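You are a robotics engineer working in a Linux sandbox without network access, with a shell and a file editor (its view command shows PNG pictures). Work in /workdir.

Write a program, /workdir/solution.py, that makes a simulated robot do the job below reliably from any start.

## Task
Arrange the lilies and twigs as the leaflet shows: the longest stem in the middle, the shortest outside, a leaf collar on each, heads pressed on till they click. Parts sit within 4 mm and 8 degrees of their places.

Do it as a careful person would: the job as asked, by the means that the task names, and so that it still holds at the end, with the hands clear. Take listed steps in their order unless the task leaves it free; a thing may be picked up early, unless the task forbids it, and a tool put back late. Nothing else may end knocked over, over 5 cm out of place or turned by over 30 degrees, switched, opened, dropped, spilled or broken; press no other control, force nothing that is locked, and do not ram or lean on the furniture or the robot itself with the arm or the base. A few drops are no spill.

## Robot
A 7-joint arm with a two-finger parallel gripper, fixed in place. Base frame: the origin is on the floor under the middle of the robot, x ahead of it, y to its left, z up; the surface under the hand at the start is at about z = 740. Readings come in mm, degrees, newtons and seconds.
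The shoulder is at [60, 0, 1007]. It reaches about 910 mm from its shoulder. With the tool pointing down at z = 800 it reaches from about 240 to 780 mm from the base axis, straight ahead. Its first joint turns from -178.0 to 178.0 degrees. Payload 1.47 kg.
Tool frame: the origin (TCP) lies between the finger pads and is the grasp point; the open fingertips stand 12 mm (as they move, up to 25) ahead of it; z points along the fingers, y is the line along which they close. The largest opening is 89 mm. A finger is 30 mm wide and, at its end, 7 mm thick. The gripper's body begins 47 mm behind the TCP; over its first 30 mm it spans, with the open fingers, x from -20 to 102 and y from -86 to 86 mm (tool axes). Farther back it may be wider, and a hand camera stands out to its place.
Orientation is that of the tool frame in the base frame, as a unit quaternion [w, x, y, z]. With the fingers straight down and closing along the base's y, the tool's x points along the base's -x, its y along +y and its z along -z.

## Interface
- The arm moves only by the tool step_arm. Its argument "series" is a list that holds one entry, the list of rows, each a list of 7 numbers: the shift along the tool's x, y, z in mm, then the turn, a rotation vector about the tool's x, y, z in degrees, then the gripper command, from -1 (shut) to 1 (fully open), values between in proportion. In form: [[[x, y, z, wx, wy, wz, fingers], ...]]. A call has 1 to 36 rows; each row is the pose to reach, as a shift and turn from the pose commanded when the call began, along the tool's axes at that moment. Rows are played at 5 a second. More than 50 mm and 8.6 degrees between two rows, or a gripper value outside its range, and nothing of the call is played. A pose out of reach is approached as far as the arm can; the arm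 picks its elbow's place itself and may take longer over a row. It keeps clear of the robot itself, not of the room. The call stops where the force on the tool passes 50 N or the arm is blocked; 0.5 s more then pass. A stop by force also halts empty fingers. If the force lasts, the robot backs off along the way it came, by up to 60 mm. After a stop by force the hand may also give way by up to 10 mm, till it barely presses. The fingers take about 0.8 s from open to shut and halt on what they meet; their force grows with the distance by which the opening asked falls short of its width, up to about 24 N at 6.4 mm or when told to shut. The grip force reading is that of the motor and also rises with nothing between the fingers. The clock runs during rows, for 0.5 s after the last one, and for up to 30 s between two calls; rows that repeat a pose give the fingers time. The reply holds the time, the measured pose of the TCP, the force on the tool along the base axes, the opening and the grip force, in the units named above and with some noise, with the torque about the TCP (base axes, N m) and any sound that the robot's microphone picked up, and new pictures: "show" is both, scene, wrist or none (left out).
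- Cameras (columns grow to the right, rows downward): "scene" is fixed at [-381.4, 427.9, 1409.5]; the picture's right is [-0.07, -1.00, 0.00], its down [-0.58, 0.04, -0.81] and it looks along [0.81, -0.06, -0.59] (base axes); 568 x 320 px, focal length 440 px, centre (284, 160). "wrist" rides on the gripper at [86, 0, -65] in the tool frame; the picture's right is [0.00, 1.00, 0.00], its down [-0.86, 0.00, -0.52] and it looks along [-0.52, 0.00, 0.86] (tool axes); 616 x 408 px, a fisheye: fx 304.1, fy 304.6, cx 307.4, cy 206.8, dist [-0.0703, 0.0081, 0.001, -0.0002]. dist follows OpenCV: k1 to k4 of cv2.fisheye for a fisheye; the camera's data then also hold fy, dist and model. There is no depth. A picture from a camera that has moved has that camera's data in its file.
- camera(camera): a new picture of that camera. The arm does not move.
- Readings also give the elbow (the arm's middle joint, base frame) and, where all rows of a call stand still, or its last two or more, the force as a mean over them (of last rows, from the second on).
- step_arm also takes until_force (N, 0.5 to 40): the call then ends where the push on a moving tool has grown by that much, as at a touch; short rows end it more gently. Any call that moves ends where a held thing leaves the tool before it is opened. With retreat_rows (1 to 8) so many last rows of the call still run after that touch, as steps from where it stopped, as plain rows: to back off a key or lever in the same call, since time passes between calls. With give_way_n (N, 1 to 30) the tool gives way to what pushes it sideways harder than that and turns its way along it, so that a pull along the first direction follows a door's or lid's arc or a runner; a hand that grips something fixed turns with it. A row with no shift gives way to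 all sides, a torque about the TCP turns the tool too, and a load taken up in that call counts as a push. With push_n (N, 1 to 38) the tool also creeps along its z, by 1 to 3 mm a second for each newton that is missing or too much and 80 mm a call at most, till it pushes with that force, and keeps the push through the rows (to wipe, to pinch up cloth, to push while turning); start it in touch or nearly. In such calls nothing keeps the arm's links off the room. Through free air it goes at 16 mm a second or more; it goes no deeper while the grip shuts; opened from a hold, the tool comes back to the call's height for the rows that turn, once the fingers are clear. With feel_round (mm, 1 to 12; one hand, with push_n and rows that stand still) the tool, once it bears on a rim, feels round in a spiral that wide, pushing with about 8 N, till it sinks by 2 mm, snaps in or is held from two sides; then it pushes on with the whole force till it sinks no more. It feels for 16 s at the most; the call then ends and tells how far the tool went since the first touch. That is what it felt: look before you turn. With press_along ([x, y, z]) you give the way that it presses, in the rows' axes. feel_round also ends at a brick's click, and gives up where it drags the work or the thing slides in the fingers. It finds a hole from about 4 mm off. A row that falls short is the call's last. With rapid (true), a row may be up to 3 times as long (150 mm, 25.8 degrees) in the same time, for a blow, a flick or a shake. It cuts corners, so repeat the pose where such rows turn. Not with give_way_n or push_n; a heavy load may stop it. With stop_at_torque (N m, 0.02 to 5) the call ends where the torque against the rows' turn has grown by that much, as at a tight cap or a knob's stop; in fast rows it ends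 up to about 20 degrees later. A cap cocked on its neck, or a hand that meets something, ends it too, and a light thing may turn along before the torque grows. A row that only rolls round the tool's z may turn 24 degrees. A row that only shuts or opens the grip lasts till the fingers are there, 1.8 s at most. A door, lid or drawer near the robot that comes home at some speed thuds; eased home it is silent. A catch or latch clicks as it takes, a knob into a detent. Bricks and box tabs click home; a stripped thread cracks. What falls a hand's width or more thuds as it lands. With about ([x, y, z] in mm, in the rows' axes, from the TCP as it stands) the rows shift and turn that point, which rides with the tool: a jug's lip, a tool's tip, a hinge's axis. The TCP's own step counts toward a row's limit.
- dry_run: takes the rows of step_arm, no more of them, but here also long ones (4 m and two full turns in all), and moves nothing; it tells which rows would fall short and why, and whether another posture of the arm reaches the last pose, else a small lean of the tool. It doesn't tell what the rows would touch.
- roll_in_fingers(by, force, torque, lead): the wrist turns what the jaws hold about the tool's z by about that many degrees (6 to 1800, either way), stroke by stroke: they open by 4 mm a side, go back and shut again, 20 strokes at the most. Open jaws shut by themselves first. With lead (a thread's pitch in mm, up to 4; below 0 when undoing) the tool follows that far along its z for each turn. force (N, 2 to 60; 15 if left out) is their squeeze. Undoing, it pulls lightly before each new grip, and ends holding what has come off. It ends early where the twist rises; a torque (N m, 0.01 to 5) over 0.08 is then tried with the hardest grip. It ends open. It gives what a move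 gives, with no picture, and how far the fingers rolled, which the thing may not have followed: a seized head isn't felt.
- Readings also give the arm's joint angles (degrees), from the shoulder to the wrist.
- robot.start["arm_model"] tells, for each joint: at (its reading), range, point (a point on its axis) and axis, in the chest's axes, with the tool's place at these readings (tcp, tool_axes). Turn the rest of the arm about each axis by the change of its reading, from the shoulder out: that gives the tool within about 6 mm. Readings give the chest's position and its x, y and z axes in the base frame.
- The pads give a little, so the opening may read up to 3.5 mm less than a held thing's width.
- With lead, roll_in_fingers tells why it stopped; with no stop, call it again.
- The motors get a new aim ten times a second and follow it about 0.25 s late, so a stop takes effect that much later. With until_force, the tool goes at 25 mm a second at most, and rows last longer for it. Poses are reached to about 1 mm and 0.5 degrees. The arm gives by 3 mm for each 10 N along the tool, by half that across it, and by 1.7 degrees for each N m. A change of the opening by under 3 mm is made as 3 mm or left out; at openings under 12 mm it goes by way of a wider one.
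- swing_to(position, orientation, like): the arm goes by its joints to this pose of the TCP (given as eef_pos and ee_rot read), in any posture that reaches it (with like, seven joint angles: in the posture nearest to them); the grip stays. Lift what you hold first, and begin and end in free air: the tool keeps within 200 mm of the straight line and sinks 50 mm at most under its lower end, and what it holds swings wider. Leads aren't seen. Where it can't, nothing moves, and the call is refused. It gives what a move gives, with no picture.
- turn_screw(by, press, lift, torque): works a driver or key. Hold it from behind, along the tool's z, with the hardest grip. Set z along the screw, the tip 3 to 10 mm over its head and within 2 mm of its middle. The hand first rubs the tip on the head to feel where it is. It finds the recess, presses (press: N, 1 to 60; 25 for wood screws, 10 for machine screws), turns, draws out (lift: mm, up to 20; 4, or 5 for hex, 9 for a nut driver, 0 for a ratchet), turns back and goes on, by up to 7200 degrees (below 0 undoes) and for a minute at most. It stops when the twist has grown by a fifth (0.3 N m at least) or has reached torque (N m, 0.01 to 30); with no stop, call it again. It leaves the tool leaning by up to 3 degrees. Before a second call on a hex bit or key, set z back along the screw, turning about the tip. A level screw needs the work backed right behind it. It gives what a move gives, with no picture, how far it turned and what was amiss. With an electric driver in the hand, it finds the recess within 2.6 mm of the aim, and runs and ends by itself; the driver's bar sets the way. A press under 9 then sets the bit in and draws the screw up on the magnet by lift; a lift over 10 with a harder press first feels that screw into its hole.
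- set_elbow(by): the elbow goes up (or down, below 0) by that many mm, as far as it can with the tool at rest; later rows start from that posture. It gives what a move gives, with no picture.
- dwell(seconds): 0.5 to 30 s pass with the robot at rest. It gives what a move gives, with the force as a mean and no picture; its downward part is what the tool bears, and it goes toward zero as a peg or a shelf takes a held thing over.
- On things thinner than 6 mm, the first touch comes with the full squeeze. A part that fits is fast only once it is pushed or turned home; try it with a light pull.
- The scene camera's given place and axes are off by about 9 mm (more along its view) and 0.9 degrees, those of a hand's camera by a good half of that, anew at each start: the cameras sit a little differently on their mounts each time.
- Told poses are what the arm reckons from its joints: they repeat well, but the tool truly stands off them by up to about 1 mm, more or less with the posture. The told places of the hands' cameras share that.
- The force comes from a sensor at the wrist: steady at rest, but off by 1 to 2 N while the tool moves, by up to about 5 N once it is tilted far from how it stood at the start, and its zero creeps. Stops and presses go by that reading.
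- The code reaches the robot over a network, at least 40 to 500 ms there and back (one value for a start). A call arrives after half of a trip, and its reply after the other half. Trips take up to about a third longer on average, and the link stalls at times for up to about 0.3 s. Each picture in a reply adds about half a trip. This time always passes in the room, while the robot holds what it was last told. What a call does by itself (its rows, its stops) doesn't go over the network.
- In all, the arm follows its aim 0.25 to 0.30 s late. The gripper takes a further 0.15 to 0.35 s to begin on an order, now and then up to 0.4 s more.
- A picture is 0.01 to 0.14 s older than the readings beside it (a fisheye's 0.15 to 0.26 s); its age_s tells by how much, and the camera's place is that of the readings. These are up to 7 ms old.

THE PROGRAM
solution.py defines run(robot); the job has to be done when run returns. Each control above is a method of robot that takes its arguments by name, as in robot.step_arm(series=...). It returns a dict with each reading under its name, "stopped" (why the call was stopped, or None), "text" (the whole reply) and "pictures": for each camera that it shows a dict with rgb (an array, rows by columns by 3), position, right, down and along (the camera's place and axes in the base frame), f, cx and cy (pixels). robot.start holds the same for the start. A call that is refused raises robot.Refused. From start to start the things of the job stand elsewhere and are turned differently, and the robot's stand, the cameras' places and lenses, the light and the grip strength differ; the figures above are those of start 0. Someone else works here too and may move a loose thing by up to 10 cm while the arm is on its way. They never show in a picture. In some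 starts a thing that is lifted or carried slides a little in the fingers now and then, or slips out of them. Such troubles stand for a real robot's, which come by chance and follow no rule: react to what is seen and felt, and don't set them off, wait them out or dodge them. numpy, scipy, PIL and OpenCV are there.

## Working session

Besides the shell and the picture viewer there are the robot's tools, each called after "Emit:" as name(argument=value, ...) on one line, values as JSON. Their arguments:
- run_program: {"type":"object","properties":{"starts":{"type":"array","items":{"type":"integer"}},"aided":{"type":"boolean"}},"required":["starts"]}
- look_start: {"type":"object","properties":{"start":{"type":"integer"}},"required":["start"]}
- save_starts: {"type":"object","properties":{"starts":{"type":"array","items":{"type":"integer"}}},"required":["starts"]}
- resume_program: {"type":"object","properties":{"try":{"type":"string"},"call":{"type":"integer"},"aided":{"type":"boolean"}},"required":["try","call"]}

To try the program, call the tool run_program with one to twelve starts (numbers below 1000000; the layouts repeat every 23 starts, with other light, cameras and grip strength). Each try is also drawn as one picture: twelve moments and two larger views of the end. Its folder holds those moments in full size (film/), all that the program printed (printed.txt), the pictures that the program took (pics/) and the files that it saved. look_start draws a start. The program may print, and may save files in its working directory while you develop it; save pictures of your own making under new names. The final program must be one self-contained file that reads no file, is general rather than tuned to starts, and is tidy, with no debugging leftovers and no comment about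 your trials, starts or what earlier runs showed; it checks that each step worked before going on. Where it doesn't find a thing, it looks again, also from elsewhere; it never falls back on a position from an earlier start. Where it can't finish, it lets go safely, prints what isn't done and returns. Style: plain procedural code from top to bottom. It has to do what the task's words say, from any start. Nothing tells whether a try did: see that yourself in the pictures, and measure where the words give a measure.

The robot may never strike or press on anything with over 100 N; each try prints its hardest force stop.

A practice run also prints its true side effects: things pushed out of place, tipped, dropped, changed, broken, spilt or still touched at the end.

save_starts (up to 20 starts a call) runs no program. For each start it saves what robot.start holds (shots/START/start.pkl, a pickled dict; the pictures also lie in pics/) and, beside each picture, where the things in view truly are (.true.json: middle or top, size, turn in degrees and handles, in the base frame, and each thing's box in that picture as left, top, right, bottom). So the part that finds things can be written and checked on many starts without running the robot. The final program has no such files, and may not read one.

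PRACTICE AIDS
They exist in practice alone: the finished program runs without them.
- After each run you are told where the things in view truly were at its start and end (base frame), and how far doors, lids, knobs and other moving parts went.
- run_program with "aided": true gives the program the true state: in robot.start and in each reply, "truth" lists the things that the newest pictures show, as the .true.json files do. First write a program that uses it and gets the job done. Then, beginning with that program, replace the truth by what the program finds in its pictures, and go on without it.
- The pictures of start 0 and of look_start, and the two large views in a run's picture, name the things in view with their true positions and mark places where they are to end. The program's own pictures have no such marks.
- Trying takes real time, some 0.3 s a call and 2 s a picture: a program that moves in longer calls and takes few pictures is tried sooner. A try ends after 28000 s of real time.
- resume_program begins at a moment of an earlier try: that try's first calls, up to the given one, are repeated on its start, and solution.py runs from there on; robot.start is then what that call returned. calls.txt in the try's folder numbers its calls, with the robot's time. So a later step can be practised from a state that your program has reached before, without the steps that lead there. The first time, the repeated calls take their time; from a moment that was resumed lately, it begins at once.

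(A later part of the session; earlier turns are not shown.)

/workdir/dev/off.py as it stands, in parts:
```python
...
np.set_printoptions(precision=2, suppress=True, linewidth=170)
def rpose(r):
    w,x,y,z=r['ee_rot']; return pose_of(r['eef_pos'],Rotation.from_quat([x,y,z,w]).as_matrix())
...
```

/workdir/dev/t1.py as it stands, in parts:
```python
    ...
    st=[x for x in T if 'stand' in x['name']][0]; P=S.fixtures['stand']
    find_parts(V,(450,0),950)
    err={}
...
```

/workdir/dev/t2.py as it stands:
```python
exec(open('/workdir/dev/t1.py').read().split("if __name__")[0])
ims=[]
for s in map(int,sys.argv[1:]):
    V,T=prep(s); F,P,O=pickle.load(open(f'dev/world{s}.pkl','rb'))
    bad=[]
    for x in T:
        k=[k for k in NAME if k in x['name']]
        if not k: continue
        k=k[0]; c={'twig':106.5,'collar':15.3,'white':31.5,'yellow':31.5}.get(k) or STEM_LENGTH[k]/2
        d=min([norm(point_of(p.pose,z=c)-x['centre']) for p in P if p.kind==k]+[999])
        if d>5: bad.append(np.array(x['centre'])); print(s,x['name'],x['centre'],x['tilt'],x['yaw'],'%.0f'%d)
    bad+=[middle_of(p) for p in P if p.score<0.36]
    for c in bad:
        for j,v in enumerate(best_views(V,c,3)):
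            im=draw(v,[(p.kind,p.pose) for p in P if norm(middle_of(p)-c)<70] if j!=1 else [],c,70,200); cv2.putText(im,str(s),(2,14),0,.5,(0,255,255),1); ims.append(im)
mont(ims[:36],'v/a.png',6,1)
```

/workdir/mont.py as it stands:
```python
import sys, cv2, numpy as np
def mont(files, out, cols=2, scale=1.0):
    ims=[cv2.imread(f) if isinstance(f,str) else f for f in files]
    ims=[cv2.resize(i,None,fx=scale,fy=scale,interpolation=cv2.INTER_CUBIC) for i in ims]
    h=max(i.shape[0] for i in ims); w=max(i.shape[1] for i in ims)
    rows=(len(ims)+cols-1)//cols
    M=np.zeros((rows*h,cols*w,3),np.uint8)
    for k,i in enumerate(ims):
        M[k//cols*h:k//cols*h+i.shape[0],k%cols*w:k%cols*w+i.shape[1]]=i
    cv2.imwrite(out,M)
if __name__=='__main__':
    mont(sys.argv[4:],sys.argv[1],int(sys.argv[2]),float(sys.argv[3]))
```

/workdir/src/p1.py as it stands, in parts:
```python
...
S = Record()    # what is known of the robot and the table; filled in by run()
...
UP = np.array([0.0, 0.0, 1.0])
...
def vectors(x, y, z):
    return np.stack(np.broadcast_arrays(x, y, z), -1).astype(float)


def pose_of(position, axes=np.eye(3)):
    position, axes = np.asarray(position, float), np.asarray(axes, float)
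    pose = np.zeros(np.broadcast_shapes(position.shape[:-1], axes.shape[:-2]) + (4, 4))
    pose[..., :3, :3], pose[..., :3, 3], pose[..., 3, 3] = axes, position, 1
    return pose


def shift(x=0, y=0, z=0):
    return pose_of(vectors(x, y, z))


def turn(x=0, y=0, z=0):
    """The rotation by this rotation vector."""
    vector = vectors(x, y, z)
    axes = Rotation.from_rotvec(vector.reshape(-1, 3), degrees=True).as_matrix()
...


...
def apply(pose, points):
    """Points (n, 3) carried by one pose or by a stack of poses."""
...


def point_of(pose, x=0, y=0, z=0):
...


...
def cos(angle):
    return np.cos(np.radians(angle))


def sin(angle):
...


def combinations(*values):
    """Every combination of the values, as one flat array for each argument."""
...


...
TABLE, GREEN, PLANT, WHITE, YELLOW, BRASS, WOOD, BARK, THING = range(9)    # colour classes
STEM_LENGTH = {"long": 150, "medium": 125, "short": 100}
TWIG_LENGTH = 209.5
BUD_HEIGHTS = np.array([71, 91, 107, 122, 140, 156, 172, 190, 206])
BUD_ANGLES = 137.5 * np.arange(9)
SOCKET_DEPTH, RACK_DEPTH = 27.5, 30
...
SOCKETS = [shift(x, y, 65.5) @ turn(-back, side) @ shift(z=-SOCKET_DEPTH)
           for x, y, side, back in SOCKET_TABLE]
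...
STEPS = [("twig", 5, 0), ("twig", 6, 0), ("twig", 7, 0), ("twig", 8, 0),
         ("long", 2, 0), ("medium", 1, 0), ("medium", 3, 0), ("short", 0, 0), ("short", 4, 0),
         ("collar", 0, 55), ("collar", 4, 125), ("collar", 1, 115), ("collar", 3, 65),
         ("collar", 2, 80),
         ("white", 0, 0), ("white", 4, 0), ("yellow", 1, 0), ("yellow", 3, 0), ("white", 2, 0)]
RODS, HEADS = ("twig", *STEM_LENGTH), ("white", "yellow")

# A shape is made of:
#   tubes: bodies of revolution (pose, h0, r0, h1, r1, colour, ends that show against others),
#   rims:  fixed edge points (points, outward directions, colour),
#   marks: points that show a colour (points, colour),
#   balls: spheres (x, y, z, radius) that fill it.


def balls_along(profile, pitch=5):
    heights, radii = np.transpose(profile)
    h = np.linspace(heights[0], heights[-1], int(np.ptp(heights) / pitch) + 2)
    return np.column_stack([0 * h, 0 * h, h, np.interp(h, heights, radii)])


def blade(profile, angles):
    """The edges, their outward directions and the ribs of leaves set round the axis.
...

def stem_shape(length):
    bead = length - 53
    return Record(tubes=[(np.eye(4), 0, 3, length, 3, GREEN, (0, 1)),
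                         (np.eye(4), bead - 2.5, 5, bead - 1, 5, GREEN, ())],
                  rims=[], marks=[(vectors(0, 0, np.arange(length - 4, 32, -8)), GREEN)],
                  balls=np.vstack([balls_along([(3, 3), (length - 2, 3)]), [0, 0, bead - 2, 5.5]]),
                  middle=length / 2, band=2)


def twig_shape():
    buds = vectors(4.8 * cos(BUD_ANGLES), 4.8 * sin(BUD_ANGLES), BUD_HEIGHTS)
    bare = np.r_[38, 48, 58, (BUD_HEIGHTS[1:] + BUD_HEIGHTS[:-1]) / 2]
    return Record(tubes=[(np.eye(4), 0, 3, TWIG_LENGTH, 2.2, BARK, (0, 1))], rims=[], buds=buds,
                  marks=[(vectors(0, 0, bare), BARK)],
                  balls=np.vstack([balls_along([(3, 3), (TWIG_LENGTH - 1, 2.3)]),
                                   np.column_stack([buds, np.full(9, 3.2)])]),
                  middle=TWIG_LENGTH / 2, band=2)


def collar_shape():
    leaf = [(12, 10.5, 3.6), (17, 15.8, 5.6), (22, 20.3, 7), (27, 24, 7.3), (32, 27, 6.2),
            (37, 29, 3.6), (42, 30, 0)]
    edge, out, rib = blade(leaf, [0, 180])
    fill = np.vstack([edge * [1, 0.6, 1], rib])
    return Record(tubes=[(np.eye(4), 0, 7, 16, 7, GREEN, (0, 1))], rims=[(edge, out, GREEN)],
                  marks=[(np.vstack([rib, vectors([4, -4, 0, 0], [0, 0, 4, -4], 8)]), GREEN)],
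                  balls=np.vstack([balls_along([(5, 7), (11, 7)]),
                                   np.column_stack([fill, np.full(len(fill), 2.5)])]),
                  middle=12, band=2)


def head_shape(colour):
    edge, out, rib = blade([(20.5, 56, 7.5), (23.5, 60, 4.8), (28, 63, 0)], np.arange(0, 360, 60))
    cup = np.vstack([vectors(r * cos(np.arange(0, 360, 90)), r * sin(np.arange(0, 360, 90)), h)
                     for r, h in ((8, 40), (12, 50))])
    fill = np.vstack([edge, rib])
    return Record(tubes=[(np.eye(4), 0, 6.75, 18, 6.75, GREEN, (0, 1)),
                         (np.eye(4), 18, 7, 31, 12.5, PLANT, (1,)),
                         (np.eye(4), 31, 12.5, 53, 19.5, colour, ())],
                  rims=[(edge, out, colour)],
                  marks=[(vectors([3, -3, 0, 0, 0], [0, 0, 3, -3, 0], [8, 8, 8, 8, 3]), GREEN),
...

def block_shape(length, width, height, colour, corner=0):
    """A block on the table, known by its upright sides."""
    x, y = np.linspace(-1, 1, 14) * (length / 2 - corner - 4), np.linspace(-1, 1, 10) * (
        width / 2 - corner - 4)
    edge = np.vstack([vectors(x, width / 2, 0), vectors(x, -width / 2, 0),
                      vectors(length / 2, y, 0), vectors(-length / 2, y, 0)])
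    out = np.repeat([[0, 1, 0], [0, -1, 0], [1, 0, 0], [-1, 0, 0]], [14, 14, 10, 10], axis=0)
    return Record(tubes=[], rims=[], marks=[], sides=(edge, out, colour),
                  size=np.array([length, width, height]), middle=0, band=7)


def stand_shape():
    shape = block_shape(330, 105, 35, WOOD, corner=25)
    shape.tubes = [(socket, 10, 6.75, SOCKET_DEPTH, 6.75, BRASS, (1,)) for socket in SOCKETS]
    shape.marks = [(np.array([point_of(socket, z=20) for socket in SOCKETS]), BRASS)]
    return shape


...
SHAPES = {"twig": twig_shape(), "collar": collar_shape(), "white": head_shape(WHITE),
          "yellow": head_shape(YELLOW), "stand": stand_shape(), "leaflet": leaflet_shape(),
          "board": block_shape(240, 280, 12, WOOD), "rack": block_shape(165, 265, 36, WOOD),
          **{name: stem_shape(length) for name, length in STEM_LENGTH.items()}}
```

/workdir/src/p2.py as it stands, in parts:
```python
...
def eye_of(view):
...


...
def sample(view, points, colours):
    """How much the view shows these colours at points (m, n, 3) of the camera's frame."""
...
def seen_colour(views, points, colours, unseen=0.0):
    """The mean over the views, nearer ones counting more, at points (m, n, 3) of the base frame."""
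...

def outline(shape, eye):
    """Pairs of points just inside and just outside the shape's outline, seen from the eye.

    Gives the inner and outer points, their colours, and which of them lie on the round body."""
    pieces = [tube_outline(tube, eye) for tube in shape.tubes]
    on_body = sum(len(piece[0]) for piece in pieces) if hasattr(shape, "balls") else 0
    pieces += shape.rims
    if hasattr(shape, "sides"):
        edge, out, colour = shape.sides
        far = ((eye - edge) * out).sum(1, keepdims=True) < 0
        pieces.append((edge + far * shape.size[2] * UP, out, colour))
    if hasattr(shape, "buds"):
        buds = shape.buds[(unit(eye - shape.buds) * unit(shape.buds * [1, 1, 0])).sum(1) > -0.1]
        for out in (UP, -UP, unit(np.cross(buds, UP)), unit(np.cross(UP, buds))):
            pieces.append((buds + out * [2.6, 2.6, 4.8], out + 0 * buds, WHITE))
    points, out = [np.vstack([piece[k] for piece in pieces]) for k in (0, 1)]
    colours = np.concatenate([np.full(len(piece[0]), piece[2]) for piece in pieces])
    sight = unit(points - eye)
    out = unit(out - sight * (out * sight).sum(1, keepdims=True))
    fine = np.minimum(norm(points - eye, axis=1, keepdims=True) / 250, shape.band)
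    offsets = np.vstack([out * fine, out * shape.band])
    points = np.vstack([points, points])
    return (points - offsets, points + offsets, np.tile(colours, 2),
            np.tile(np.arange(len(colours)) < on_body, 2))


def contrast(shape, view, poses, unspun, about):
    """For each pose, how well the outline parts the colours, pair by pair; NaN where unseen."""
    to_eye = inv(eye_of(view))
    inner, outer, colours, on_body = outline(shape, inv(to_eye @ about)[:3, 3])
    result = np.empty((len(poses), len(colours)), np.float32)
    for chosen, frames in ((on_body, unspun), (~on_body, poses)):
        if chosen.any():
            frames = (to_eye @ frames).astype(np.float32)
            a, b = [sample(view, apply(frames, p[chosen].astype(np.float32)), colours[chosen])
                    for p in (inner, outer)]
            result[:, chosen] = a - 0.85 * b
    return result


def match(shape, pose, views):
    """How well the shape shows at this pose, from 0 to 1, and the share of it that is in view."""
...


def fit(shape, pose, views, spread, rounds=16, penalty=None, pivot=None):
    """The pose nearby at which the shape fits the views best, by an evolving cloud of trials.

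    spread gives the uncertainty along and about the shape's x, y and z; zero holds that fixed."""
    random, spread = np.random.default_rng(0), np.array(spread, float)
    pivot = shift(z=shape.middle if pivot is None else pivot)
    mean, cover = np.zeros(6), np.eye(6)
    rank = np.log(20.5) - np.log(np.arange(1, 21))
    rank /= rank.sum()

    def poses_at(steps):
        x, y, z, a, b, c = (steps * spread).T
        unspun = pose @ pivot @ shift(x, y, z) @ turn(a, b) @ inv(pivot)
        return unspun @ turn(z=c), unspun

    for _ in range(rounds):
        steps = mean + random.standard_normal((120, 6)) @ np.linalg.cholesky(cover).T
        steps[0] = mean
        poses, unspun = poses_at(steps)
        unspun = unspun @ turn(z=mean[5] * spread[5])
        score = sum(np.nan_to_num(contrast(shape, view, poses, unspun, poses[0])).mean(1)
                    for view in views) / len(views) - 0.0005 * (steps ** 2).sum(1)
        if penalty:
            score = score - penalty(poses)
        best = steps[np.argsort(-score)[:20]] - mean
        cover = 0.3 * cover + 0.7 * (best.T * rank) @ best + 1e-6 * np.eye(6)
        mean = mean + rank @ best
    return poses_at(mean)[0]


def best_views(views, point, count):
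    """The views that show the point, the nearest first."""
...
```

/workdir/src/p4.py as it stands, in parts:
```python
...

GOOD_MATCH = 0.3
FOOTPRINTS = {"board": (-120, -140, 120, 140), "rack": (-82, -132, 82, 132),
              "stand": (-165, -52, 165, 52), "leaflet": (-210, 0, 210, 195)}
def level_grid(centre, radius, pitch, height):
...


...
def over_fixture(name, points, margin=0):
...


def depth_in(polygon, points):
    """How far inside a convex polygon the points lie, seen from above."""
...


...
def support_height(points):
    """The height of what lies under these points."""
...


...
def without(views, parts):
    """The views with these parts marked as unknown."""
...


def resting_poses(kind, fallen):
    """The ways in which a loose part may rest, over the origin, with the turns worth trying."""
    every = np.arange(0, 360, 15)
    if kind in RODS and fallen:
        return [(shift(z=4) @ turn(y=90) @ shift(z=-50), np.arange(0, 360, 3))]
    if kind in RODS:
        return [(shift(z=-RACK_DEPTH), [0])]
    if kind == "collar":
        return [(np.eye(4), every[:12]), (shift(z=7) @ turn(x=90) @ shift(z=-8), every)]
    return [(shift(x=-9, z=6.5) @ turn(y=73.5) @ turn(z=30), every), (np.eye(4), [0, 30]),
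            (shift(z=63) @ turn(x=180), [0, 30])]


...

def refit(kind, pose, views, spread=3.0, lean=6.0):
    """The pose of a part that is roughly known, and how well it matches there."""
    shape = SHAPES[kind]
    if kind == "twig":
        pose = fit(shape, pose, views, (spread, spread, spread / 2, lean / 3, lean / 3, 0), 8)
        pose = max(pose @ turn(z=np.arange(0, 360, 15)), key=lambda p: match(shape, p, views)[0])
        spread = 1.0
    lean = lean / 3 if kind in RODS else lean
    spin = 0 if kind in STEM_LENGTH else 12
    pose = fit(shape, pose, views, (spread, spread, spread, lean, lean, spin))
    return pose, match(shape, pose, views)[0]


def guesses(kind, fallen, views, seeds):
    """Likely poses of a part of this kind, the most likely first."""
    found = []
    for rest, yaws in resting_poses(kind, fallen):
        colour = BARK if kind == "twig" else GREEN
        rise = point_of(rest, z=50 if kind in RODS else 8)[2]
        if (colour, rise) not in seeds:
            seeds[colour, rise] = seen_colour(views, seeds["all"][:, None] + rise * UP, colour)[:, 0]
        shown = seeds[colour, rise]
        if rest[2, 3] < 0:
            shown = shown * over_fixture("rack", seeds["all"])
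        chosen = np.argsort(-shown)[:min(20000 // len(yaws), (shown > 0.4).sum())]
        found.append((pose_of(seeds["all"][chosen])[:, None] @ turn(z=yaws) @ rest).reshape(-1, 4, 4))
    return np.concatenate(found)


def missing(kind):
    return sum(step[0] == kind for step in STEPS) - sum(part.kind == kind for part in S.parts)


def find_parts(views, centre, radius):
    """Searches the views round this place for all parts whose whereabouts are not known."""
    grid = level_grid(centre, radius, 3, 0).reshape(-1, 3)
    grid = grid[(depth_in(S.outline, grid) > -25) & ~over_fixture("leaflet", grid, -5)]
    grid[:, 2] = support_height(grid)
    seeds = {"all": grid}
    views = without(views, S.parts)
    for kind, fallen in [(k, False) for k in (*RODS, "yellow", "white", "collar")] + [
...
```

View /workdir/v/a.png

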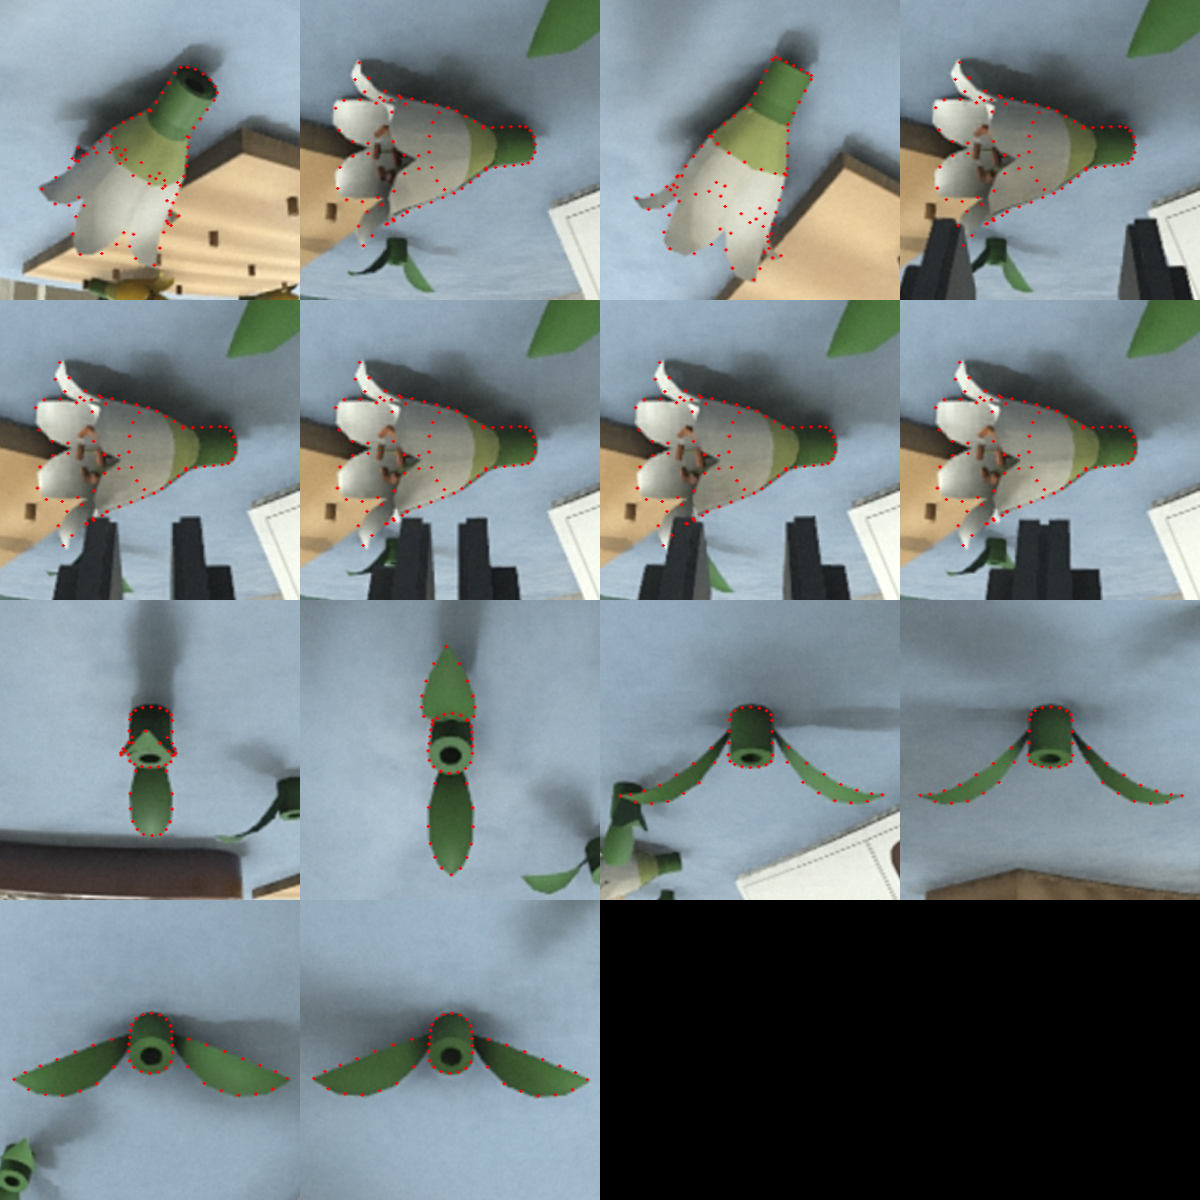

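```bash
cd /workdir; python3 - <<'E'
p=open('src/p1.py').read()
i=p.index('# A shape is made of'); j=p.index('def balls_along')
p=p[:i]+'''# A shape is made of:
#   tubes: bodies of revolution (pose, h0, r0, h1, r1, colour, ends that show against others),
#   rims:  fixed edge points (points, outward directions, colour),
#   balls: spheres (x, y, z, radius) that fill it.


'''+p[j:]
i=p.index('def stem_shape'); j=p.index('def block_shape')
p=p[:i]+'''def stem_shape(length):
    bead = length - 53
    return Record(tubes=[(np.eye(4), 0, 3, length, 3, GREEN, (0, 1)),
                         (np.eye(4), bead - 2.5, 5, bead - 1, 5, GREEN, ())], rims=[],
                  balls=np.vstack([balls_along([(3, 3), (length - 2, 3)]), [0, 0, bead - 2, 5.5]]),
                  middle=length / 2, band=2)


def twig_shape():
    buds = vectors(4.8 * cos(BUD_ANGLES), 4.8 * sin(BUD_ANGLES), BUD_HEIGHTS)
    return Record(tubes=[(np.eye(4), 0, 3, TWIG_LENGTH, 2.2, BARK, (0, 1))], rims=[], buds=buds,
                  balls=np.vstack([balls_along([(3, 3), (TWIG_LENGTH - 1, 2.3)]),
                                   np.column_stack([buds, np.full(9, 3.2)])]),
                  middle=TWIG_LENGTH / 2, band=2)


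def collar_shape():
    leaf = [(12, 13.7, 5.2), (17, 20, 7.1), (22, 24, 7.3), (27, 27, 6.7), (32, 28.4, 5.3),
            (37, 28.8, 3.2), (41.4, 28.2, 0)]
    edge, out, rib = blade(leaf, [0, 180])
    fill = np.vstack([edge * [1, 0.7, 1], rib])
    return Record(tubes=[(np.eye(4), 0, 7, 15, 7, GREEN, (0, 1))], rims=[(edge, out, GREEN)],
                  balls=np.vstack([balls_along([(6, 7), (9, 7)]),
                                   np.column_stack([fill, np.full(len(fill), 2)])]),
                  middle=12, band=2)


def head_shape(colour):
    petal = [(17, 51, 7.8), (19, 56, 8), (22.5, 60, 5.8), (27.4, 61.3, 0)]
    edge, out, rib = blade(petal, np.arange(0, 360, 60))
    fill = np.vstack([edge, rib])
    return Record(tubes=[(np.eye(4), 0, 6.75, 18, 6.75, GREEN, (0,)),
                         (np.eye(4), 18, 7.4, 30.6, 13.4, PLANT, ()),
                         (np.eye(4), 30.6, 13.4, 50, 17.9, colour, ())],
                  rims=[(edge, out, colour)],
                  balls=np.vstack([balls_along([(5, 6.75), (17, 6.75), (31, 12.5), (46, 16.5)]),
                                   np.column_stack([fill, np.full(len(fill), 1.5)])]),
                  middle=30, band=2)


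'''+p[j:]
p=p.replace("    shape.marks = [(np.array([point_of(socket, z=20) for socket in SOCKETS]), BRASS)]\n","").replace(" marks=[],","")
open('src/p1.py','w').write(p)

p=open('src/p2.py').read()
p=p.replace('''def outline(shape, eye):
    """Pairs of points just inside and just outside the shape's outline, seen from the eye.
''','''def outline(shape, eye, band=None):
    """Pairs of points just inside and just outside the shape's outline, seen from the eye.
''')
p=p.replace('''    offsets = np.vstack([out * fine, out * shape.band])
    points = np.vstack([points, points])
    return (points - offsets, points + offsets, np.tile(colours, 2),
            np.tile(np.arange(len(colours)) < on_body, 2))
''','''    bands = [band] if band else [fine, shape.band]
    offsets, points = np.vstack([out * b for b in bands]), np.vstack([points] * len(bands))
    return (points - offsets, points + offsets, np.tile(colours, len(bands)),
            np.tile(np.arange(len(colours)) < on_body, len(bands)))
''')
p=p.replace("def contrast(shape, view, poses, unspun, about):","def contrast(shape, view, poses, unspun, about, band=None):").replace("inv(to_eye @ about)[:3, 3])","inv(to_eye @ about)[:3, 3], band)")
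p=p.replace("def fit(shape, pose, views, spread, rounds=16, penalty=None, pivot=None):","def fit(shape, pose, views, spread, rounds=16, band=None, penalty=None, pivot=None):")
p=p.replace("contrast(shape, view, poses, unspun, poses[0])).mean(1)","contrast(shape, view, poses, unspun, poses[0], band)).mean(1)")
open('src/p2.py','w').write(p)

p=open('src/p4.py').read()
i=p.index('def resting_poses')
p=p[:i]+'''def refit(kind, pose, views, spread=3.0, lean=6.0):
    """The pose of a part that is roughly known, and how well it matches there."""
    shape = SHAPES[kind]
    lean = lean / 3 if kind in RODS else lean
    spin = 0 if kind in RODS else 12
    if spread > 1.5:
        pose = fit(shape, pose, views, (spread, spread, spread, lean, lean, spin), 7, band=3)
        spread, lean = 1.5, lean / 2
    if kind == "twig":
        pose = max(pose @ turn(z=np.arange(0, 360, 15)), key=lambda p: match(shape, p, views)[0])
    spin = 0 if kind in STEM_LENGTH else 8
    pose = fit(shape, pose, views, (spread, spread, spread, lean, lean, spin), 12)
    return pose, match(shape, pose, views)[0]


def resting_poses(kind, upright):
    """The ways in which a part may rest with its thickest piece at the origin."""
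    if kind in RODS and upright:
        return shift(z=-RACK_DEPTH - 35)[None]
    if kind in RODS:
        yaw, tilt = combinations(np.arange(0, 360, 5), [78, 90, 102])
        return turn(z=yaw) @ turn(y=tilt) @ shift(z=-SHAPES[kind].middle)
    if kind == "collar" and upright:
        return turn(z=np.arange(0, 180, 15)) @ shift(z=-8)
    if kind == "collar":
        yaw, roll = combinations(np.arange(0, 360, 15), [-18, 0, 18])
        lying = turn(z=yaw) @ turn(y=roll) @ turn(x=82) @ shift(z=-8)
        yaw, tilt = combinations(np.arange(0, 360, 15), [145, 180])
        return np.vstack([lying, turn(z=yaw) @ turn(x=tilt) @ shift(z=-18)])
    yaw, tilt = combinations(np.arange(0, 360, 15), [60, 76])
    poses = np.vstack([turn(z=yaw) @ turn(y=tilt), turn(x=[0, 180])])
    return np.vstack([poses @ turn(z=spin) @ shift(z=-44) for spin in (0, 30)])


def identify(kind, upright, spot, views):
    """The best pose for a part of this kind whose colour shows at this spot, and its match."""
    shape, steps = SHAPES[kind], np.arange(-2, 3)
    if kind in RODS:
        along = [0] if upright else np.arange(-shape.middle, shape.middle, 5)
        offsets = shift(*combinations(steps[1:4] * 2, steps[1:4] * 2, along))
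    else:
        offsets = shift(*combinations(*[steps * (4 if kind in HEADS else 2.5)] * 3))
    trials = []
    for rest in pose_of(spot) @ resting_poses(kind, upright):
        poses = rest @ offsets
        score = sum(np.nan_to_num(contrast(shape, view, poses, poses, rest, 3)).mean(1)
                    for view in views[:3])
        trials.append((score.max(), poses[score.argmax()]))
    trials.sort(key=lambda trial: -trial[0])
    return max((refit(kind, pose, views) for _, pose in trials[:2]), key=lambda result: result[1])


def stem_kind(spot, views):
    """Which of the stems stands at this spot over the rack, by the height at which green ends."""
    def step_at_top(kind):
        top = S.table + 36 - RACK_DEPTH + STEM_LENGTH[kind]
        points = vectors(spot[0], spot[1], top + np.array([[-15, -10, -5, 7, 11, 15]]))
        return sum(np.nan_to_num(sample(view, apply(inv(eye_of(view)), points), [GREEN] * 6)
                                 @ [1, 1, 1, -1, -1, -1])[0] for view in views)
    return max(STEM_LENGTH, key=step_at_top)


def missing(kind):
    return sum(step[0] == kind for step in STEPS) - sum(part.kind == kind for part in S.parts)


# What is searched for, the plainest first: kinds, upright, colour, heights, and the blob's size.
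SEARCHES = [(("twig",), True, BARK, (12, 25, 35, 52, 68), 1.5),
            (tuple(STEM_LENGTH), True, GREEN, (12, 25, 35, 45, 58), 1.5),
            (("yellow",), False, YELLOW, (18, 30, 42), 7), (("white",), False, WHITE, (18, 30, 42), 7),
            (("collar",), True, GREEN, (8,), 3), (("collar",), False, GREEN, (8,), 3),
            (("twig",), False, BARK, (5,), 1.5),
            *[((kind,), False, GREEN, (4,), 1.5) for kind in STEM_LENGTH]]


def find_parts(views, centre, radius):
    """Searches the views round this place for all parts whose whereabouts are not known."""
    grid = level_grid(centre, radius, 3, 0)
    grid[..., 2] = support_height(grid)
    open_top = (depth_in(S.outline, grid) > -10) & ~over_fixture("leaflet", grid)
    views = without(views, S.parts)
    for kinds, upright, colour, rises, size in SEARCHES:
        allowed = over_fixture("rack", grid) if upright and kinds[0] in RODS else open_top
        if not any(map(missing, kinds)) or not allowed.any():
            continue
        shown = np.zeros(grid.shape[:2] + (len(rises),))
        shown[allowed] = seen_colour(views, grid[allowed][:, None] + np.outer(rises, UP), colour)
        shown = cv2.GaussianBlur(shown, (0, 0), size / 3).reshape(shown.shape)
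        height = np.array(rises)[shown.argmax(-1)] if kinds[0] in HEADS else 0 * allowed + rises[len(rises) // 2]
        shown = shown.max(-1) if kinds[0] in HEADS else shown.mean(-1)
        failures = 0
        while any(map(missing, kinds)) and shown.max() > 0.35 and failures < 4:
            cell = np.unravel_index(shown.argmax(), shown.shape)
            spot = grid[cell] + height[cell] * UP
            shown[norm(grid - grid[cell], axis=-1) < 10 + 2 * size] = 0
            near = best_views(views, spot, 5)
            if seen_colour(near, spot[None, None], colour)[0, 0] < 0.3:
                continue
            kind = stem_kind(spot, best_views(views, spot, 8)) if len(kinds) > 1 else kinds[0]
            pose, score = identify(kind, upright, spot, near)
            if score > GOOD_MATCH[kind] and missing(kind):
                S.parts.append(Record(kind=kind, pose=pose, step=None, failures=0, score=score))
                views = without(views, S.parts[-1:])
            else:
                failures += 1
'''
p=p.replace("GOOD_MATCH = 0.3\n",'GOOD_MATCH = {"collar": 0.45, **dict.fromkeys(HEADS, 0.3), **dict.fromkeys(RODS, 0.3)}\n')
open('src/p4.py','w').write(p)
E
(python3 dev/t1.py 0 2 4 6 > v/o1.txt 2>&1 & python3 dev/t1.py 5 13 1 3 > v/o2.txt 2>&1; wait); cat v/o1.txt v/o2.txt
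```

```text
0 fix 0.85 0.74 0.60 0.83 stand [0.78 0.44] -0.3 miss {'white': 3} err s 1.5 c 1.1 m 1.4 l 1.1 t 2.5 w 999.0 min t 0.56 l 0.63 m 0.58 s 0.59 c 0.75 w 9.00 y 0.35 t 5 12
2 fix 0.84 0.74 0.63 0.82 stand [ 0.29 -1.35] -0.3 miss {'white': 3} err c 45.4 t 1.7 w 999.0 y 4.1 s 2.9 m 1.4 l 2.6 min t 0.54 l 0.47 m 0.47 s 0.45 c 0.47 w 9.00 y 0.33 t 3 11
4 fix 0.77 0.75 0.60 0.80 stand [ 0.49 -0.5 ] -0.2 miss {'white': 3} err s 1.7 c 153.6 m 0.9 l 1.7 t 1.1 w 999.0 y 1.4 min t 0.62 l 0.68 m 0.60 s 0.59 c 0.46 w 9.00 y 0.46 t 5 17
6 fix 0.75 0.73 0.64 0.82 stand [-0.18  0.34] -0.5 miss {'white': 3} err s 3.7 c 128.5 m 2.5 l 3.2 t 2.5 w 999.0 min t 0.47 l 0.51 m 0.53 s 0.55 c 0.46 w 9.00 y 0.37 t 4 12
5 fix 0.82 0.75 0.62 0.81 stand [ 0.8  -0.12] -0.6 miss {'white': 3} err s 2.8 c 1.4 m 1.7 l 1.9 t 1.3 w 999.0 y 4.8 min t 0.62 l 0.62 m 0.61 s 0.58 c 0.62 w 9.00 y 0.41 t 3 11
13 fix 0.77 0.77 0.58 0.78 stand [-0.24 -1.97] 0.0 miss {'white': 3} err s 2.9 c 91.9 m 2.0 l 0.9 t 1.6 w 999.0 min t 0.58 l 0.49 m 0.54 s 0.56 c 0.47 w 9.00 y 0.48 t 4 10
1 fix 0.82 0.77 0.62 0.80 stand [0.69 0.57] 0.2 miss {'white': 3} err s 4.7 c 88.4 m 4.4 l 2.1 t 1.1 w 999.0 min t 0.58 l 0.45 m 0.52 s 0.48 c 0.45 w 9.00 y 0.40 t 5 14
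3 fix 0.81 0.76 0.62 0.83 stand [ 0.14 -0.01] -0.0 miss {'white': 3} err s 3.7 c 1.0 m 3.8 l 3.3 t 1.5 w 999.0 min t 0.48 l 0.45 m 0.48 s 0.41 c 0.66 w 9.00 y 0.38 t 3 12
```

```bash
cd /workdir; python3 - <<'E'
p=open('src/p4.py').read()
i=p.index('def find_parts')
p=p[:i]+'''def blobs(views, grid, wanted, colour, rises, size):
    """How much a blob of this colour and size stands out over each cell, and at what height."""
    shown = np.zeros(grid.shape[:2] + (len(rises),), np.float32)
    cells = cv2.dilate(wanted.astype(np.uint8), np.ones((25, 25))) > 0
    shown[cells] = seen_colour(views, grid[cells][:, None] + np.outer(rises, UP), colour)
    shown = cv2.GaussianBlur(shown, (0, 0), size / 3) - cv2.GaussianBlur(shown, (0, 0), 8 + size / 3)
    shown = shown.reshape(grid.shape[:2] + (-1,)) * wanted[..., None]
    if colour in (WHITE, YELLOW):
        return shown.max(-1), np.array(rises)[shown.argmax(-1)]
    return shown.mean(-1), np.full(wanted.shape, rises[len(rises) // 2])


def find_parts(views, centre, radius):
    """Searches the views round this place for all parts whose whereabouts are not known."""
    grid = level_grid(centre, radius + 40, 3, 0)
    grid[..., 2] = support_height(grid)
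    wanted = (depth_in(S.outline, grid) > -10) & (norm((grid - centre)[..., :2], axis=-1) < radius)
    wanted &= ~over_fixture("leaflet", grid)
    views = without(views, S.parts)
    for kinds, upright, colour, rises, size in SEARCHES:
        cells = wanted & over_fixture("rack", grid) if upright and kinds[0] in RODS else wanted
        if not any(map(missing, kinds)) or not cells.any():
            continue
        shown, height = blobs(views, grid, cells, colour, rises, size)
        failures = 0
        while any(map(missing, kinds)) and shown.max() > 0.25 and failures < 5:
            cell = np.unravel_index(shown.argmax(), shown.shape)
            spot = grid[cell] + height[cell] * UP
            shown[norm(grid - grid[cell], axis=-1) < 10 + 2 * size] = 0
            near = best_views(views, spot, 5)
            if not near or seen_colour(views, spot[None, None], colour)[0, 0] < 0.3:
                continue
            kind = stem_kind(spot, best_views(views, spot, 8)) if len(kinds) > 1 else kinds[0]
            pose, score = identify(kind, upright, spot, near)
            if DEBUG: print(kind, upright, spot, '%.2f' % score, pose[:3, 2])
            if score > GOOD_MATCH[kind] and missing(kind):
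                S.parts.append(Record(kind=kind, pose=pose, step=None, failures=0, score=score))
                views = without(views, S.parts[-1:])
            else:
                failures += 1
'''
open('src/p4.py','w').write(p)
E
sed -i 's/^def rpose/import os; DEBUG=os.environ.get("D")\ndef rpose/' dev/off.py; sed -i 's/find_parts(V,(450,0),950)/find_parts(V,np.array([450,0,0]),950)/' dev/t1.py
(python3 dev/t1.py 0 2 4 6 7 8 9 10 11 12 14 > v/o1.txt 2>&1 & python3 dev/t1.py 5 13 1 3 15 16 17 18 19 20 21 22 > v/o2.txt 2>&1; wait); cat v/o1.txt v/o2.txt | sed 's/fix.*stand//'
```

```text
0  [0.78 0.44] -0.3 miss {} err s 1.5 c 1.1 m 1.4 l 1.1 t 2.8 w 1.5 min t 0.56 l 0.63 m 0.58 s 0.59 c 0.75 w 0.53 y 0.35 t 5 10
2  [ 0.29 -1.35] -0.3 miss {} err c 1.7 t 1.6 w 2.1 y 4.1 s 2.7 m 1.4 l 2.7 min t 0.54 l 0.47 m 0.47 s 0.45 c 0.57 w 0.50 y 0.33 t 3 11
4  [ 0.49 -0.5 ] -0.2 miss {} err s 1.8 c 1.1 m 0.9 l 1.8 t 1.1 w 1.3 y 1.4 min t 0.62 l 0.68 m 0.60 s 0.59 c 0.71 w 0.46 y 0.46 t 3 13
6  [-0.18  0.34] -0.5 miss {} err s 3.7 c 1.5 m 2.5 l 1.9 t 2.9 w 1.5 min t 0.47 l 0.52 m 0.53 s 0.58 c 0.64 w 0.48 y 0.37 t 3 9
7  [ 1.2  -0.68] -0.0 miss {} err s 1.4 c 2.7 m 0.9 l 2.0 t 2.8 w 1.9 min t 0.46 l 0.48 m 0.54 s 0.51 c 0.64 w 0.39 y 0.37 t 6 10
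8  [ 1.95 -0.03] 0.7 miss {'collar': 1} err s 4.5 c 47.6 m 3.1 l 3.0 t 4.5 w 1.8 min t 0.46 l 0.49 m 0.48 s 0.47 c 0.62 w 0.39 y 0.40 t 6 9
9  [ 0.39 -0.37] -0.2 miss {} err s 2.0 c 1.5 m 1.4 l 1.0 t 1.8 w 1.6 y 1.0 min t 0.55 l 0.63 m 0.62 s 0.59 c 0.67 w 0.50 y 0.47 t 6 10
10  [-0.34 -0.39] 0.1 miss {} err s 4.1 c 1.2 m 2.6 l 1.2 t 3.0 w 1.4 min t 0.57 l 0.55 m 0.62 s 0.50 c 0.75 w 0.44 y 0.39 t 8 12
11  [ 0.96 -1.13] -0.8 miss {} err s 2.8 c 0.9 m 1.7 l 2.6 t 18.1 w 0.4 y 1.3 min t 0.59 l 0.61 m 0.56 s 0.58 c 0.72 w 0.45 y 0.39 t 8 15
12  [ 1.23 -0.94] -0.4 miss {} err s 2.9 c 1.1 m 4.2 l 1.5 t 2.0 w 0.6 min t 0.52 l 0.53 m 0.50 s 0.49 c 0.67 w 0.50 y 0.43 t 11 10
14  [0.57 0.64] -0.2 miss {} err s 2.7 c 1.2 m 1.6 l 1.1 t 2.8 w 0.7 min t 0.51 l 0.61 m 0.56 s 0.59 c 0.70 w 0.52 y 0.49 t 13 10
5  [ 0.8  -0.12] -0.6 miss {'white': 1} err s 2.8 c 1.5 m 1.7 l 1.9 t 1.3 w 140.6 y 4.8 min t 0.62 l 0.62 m 0.61 s 0.58 c 0.62 w 0.39 y 0.41 t 4 14
13  [-0.24 -1.97] 0.0 miss {} err s 2.9 c 0.8 m 1.9 l 0.9 t 1.6 w 1.1 min t 0.59 l 0.49 m 0.54 s 0.56 c 0.67 w 0.48 y 0.45 t 3 9
1  [0.69 0.57] 0.2 miss {} err s 5.1 c 1.2 m 4.5 l 2.0 t 1.2 w 1.4 min t 0.58 l 0.45 m 0.52 s 0.50 c 0.54 w 0.47 y 0.40 t 3 8
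3  [ 0.14 -0.01] -0.0 miss {} err s 3.8 c 1.0 m 3.8 l 3.3 t 1.5 w 2.1 min t 0.48 l 0.45 m 0.49 s 0.41 c 0.66 w 0.42 y 0.38 t 3 9
15  [ 1.2 -0.3] -0.2 miss {} err s 3.5 c 2.3 m 5.6 l 2.6 t 16.7 w 4.2 y 4.2 min t 0.51 l 0.58 m 0.41 s 0.46 c 0.57 w 0.34 y 0.37 t 6 9
16  [ 0.73 -1.03] -0.1 miss {'white': 1} err s 2.3 c 2.6 m 2.0 l 1.7 t 1.9 w 231.6 min t 0.51 l 0.64 m 0.57 s 0.57 c 0.73 w 0.45 y 0.44 t 6 10
17  [-0.39  0.25] 0.0 miss {} err c 1.4 m 3.1 l 1.1 t 4.2 w 0.9 y 0.8 s 2.7 min t 0.55 l 0.56 m 0.56 s 0.52 c 0.72 w 0.51 y 0.46 t 6 9
18  [-0.69  0.53] -0.1 miss {} err s 1.9 c 1.3 m 1.7 l 0.7 t 2.1 w 1.3 y 2.5 min t 0.56 l 0.59 m 0.59 s 0.56 c 0.67 w 0.47 y 0.51 t 7 9
19  [-0.44  0.38] 0.1 miss {} err s 5.4 c 1.0 m 3.0 l 2.5 t 1.3 w 1.1 min t 0.55 l 0.57 m 0.57 s 0.55 c 0.61 w 0.36 y 0.32 t 8 13
20  [0.02 1.09] 0.2 miss {} err s 3.0 c 2.1 m 2.1 l 2.4 t 2.5 w 1.8 y 4.4 min t 0.52 l 0.54 m 0.59 s 0.58 c 0.65 w 0.39 y 0.40 t 13 19
21  [-0.29 -0.32] -0.1 miss {} err s 2.6 c 1.4 m 2.4 l 2.3 t 1.7 w 1.5 y 1.6 min t 0.56 l 0.59 m 0.58 s 0.57 c 0.48 w 0.54 y 0.49 t 15 13
22  [2.26 0.02] 0.2 miss {'white': 1} err s 3.8 c 1.4 m 2.7 l 4.0 t 1.1 w 1.4 min t 0.55 l 0.57 m 0.57 s 0.56 c 0.68 w 0.56 y 0.42 t 6 10
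```

```bash
cd /workdir; python3 dev/t2.py 5 8 16 22 19 2 15; D=1 python3 dev/t1.py 22 | grep -v -e twig -e short -e medium -e long
```

```text
5 white lily head [556.0, -497.0, 783.0] 0 -90.0 141
8 green leaf collar [549.0, 81.0, 747.0] 89 52.0 48
16 white lily head [583.0, -116.0, 754.0] 78 31.0 232
19 short green stem [405.0, 349.0, 796.0] 0 -88.0 5
15 medium green stem [318.0, 176.0, 808.0] 0 -87.0 6
15 brown willow twig [478.0, 76.0, 852.0] 1 -87.0 17
yellow False [780. -69. 758.] 0.42 [-0.31 -0.92  0.24]
yellow False [591.  63. 782.] 0.59 [ 0.83 -0.48  0.28]
white False [750. 342. 770.] 0.58 [ 0.97 -0.06  0.25]
white False [732.  51. 782.] 0.56 [ 0.48 -0.85  0.21]
white False [1125.  141.  770.] 0.29 [-0.43 -0.9   0.11]
white False [1098.  135.  782.] 0.22 [0.54 0.68 0.5 ]
white False [1149.  141.  758.] 0.28 [-0.44 -0.89  0.13]
white False [564. 558. 758.] 0.21 [-0.51  0.35  0.78]
white False [585. 540. 758.] 0.21 [-0.59  0.32  0.74]
collar True [780. 114. 760.] 0.70 [-0.01  0.02  1.  ]
collar True [561. 162. 760.] 0.81 [ 0.   -0.01  1.  ]
collar True [660. 348. 748.] 0.76 [-0. -0.  1.]
collar True [684. -78. 748.] 0.68 [-0. -0.  1.]
collar True [393. 168. 748.] 0.78 [-0.    0.01  1.  ]
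22 fix 0.85 0.76 0.64 0.84 stand [2.26 0.02] 0.2 miss {'white': 1} err s 3.8 c 1.4 m 2.7 l 4.0 t 1.1 w 1.4 min t 0.55 l 0.57 m 0.57 s 0.56 c 0.68 w 0.56 y 0.42 t 5 10
```

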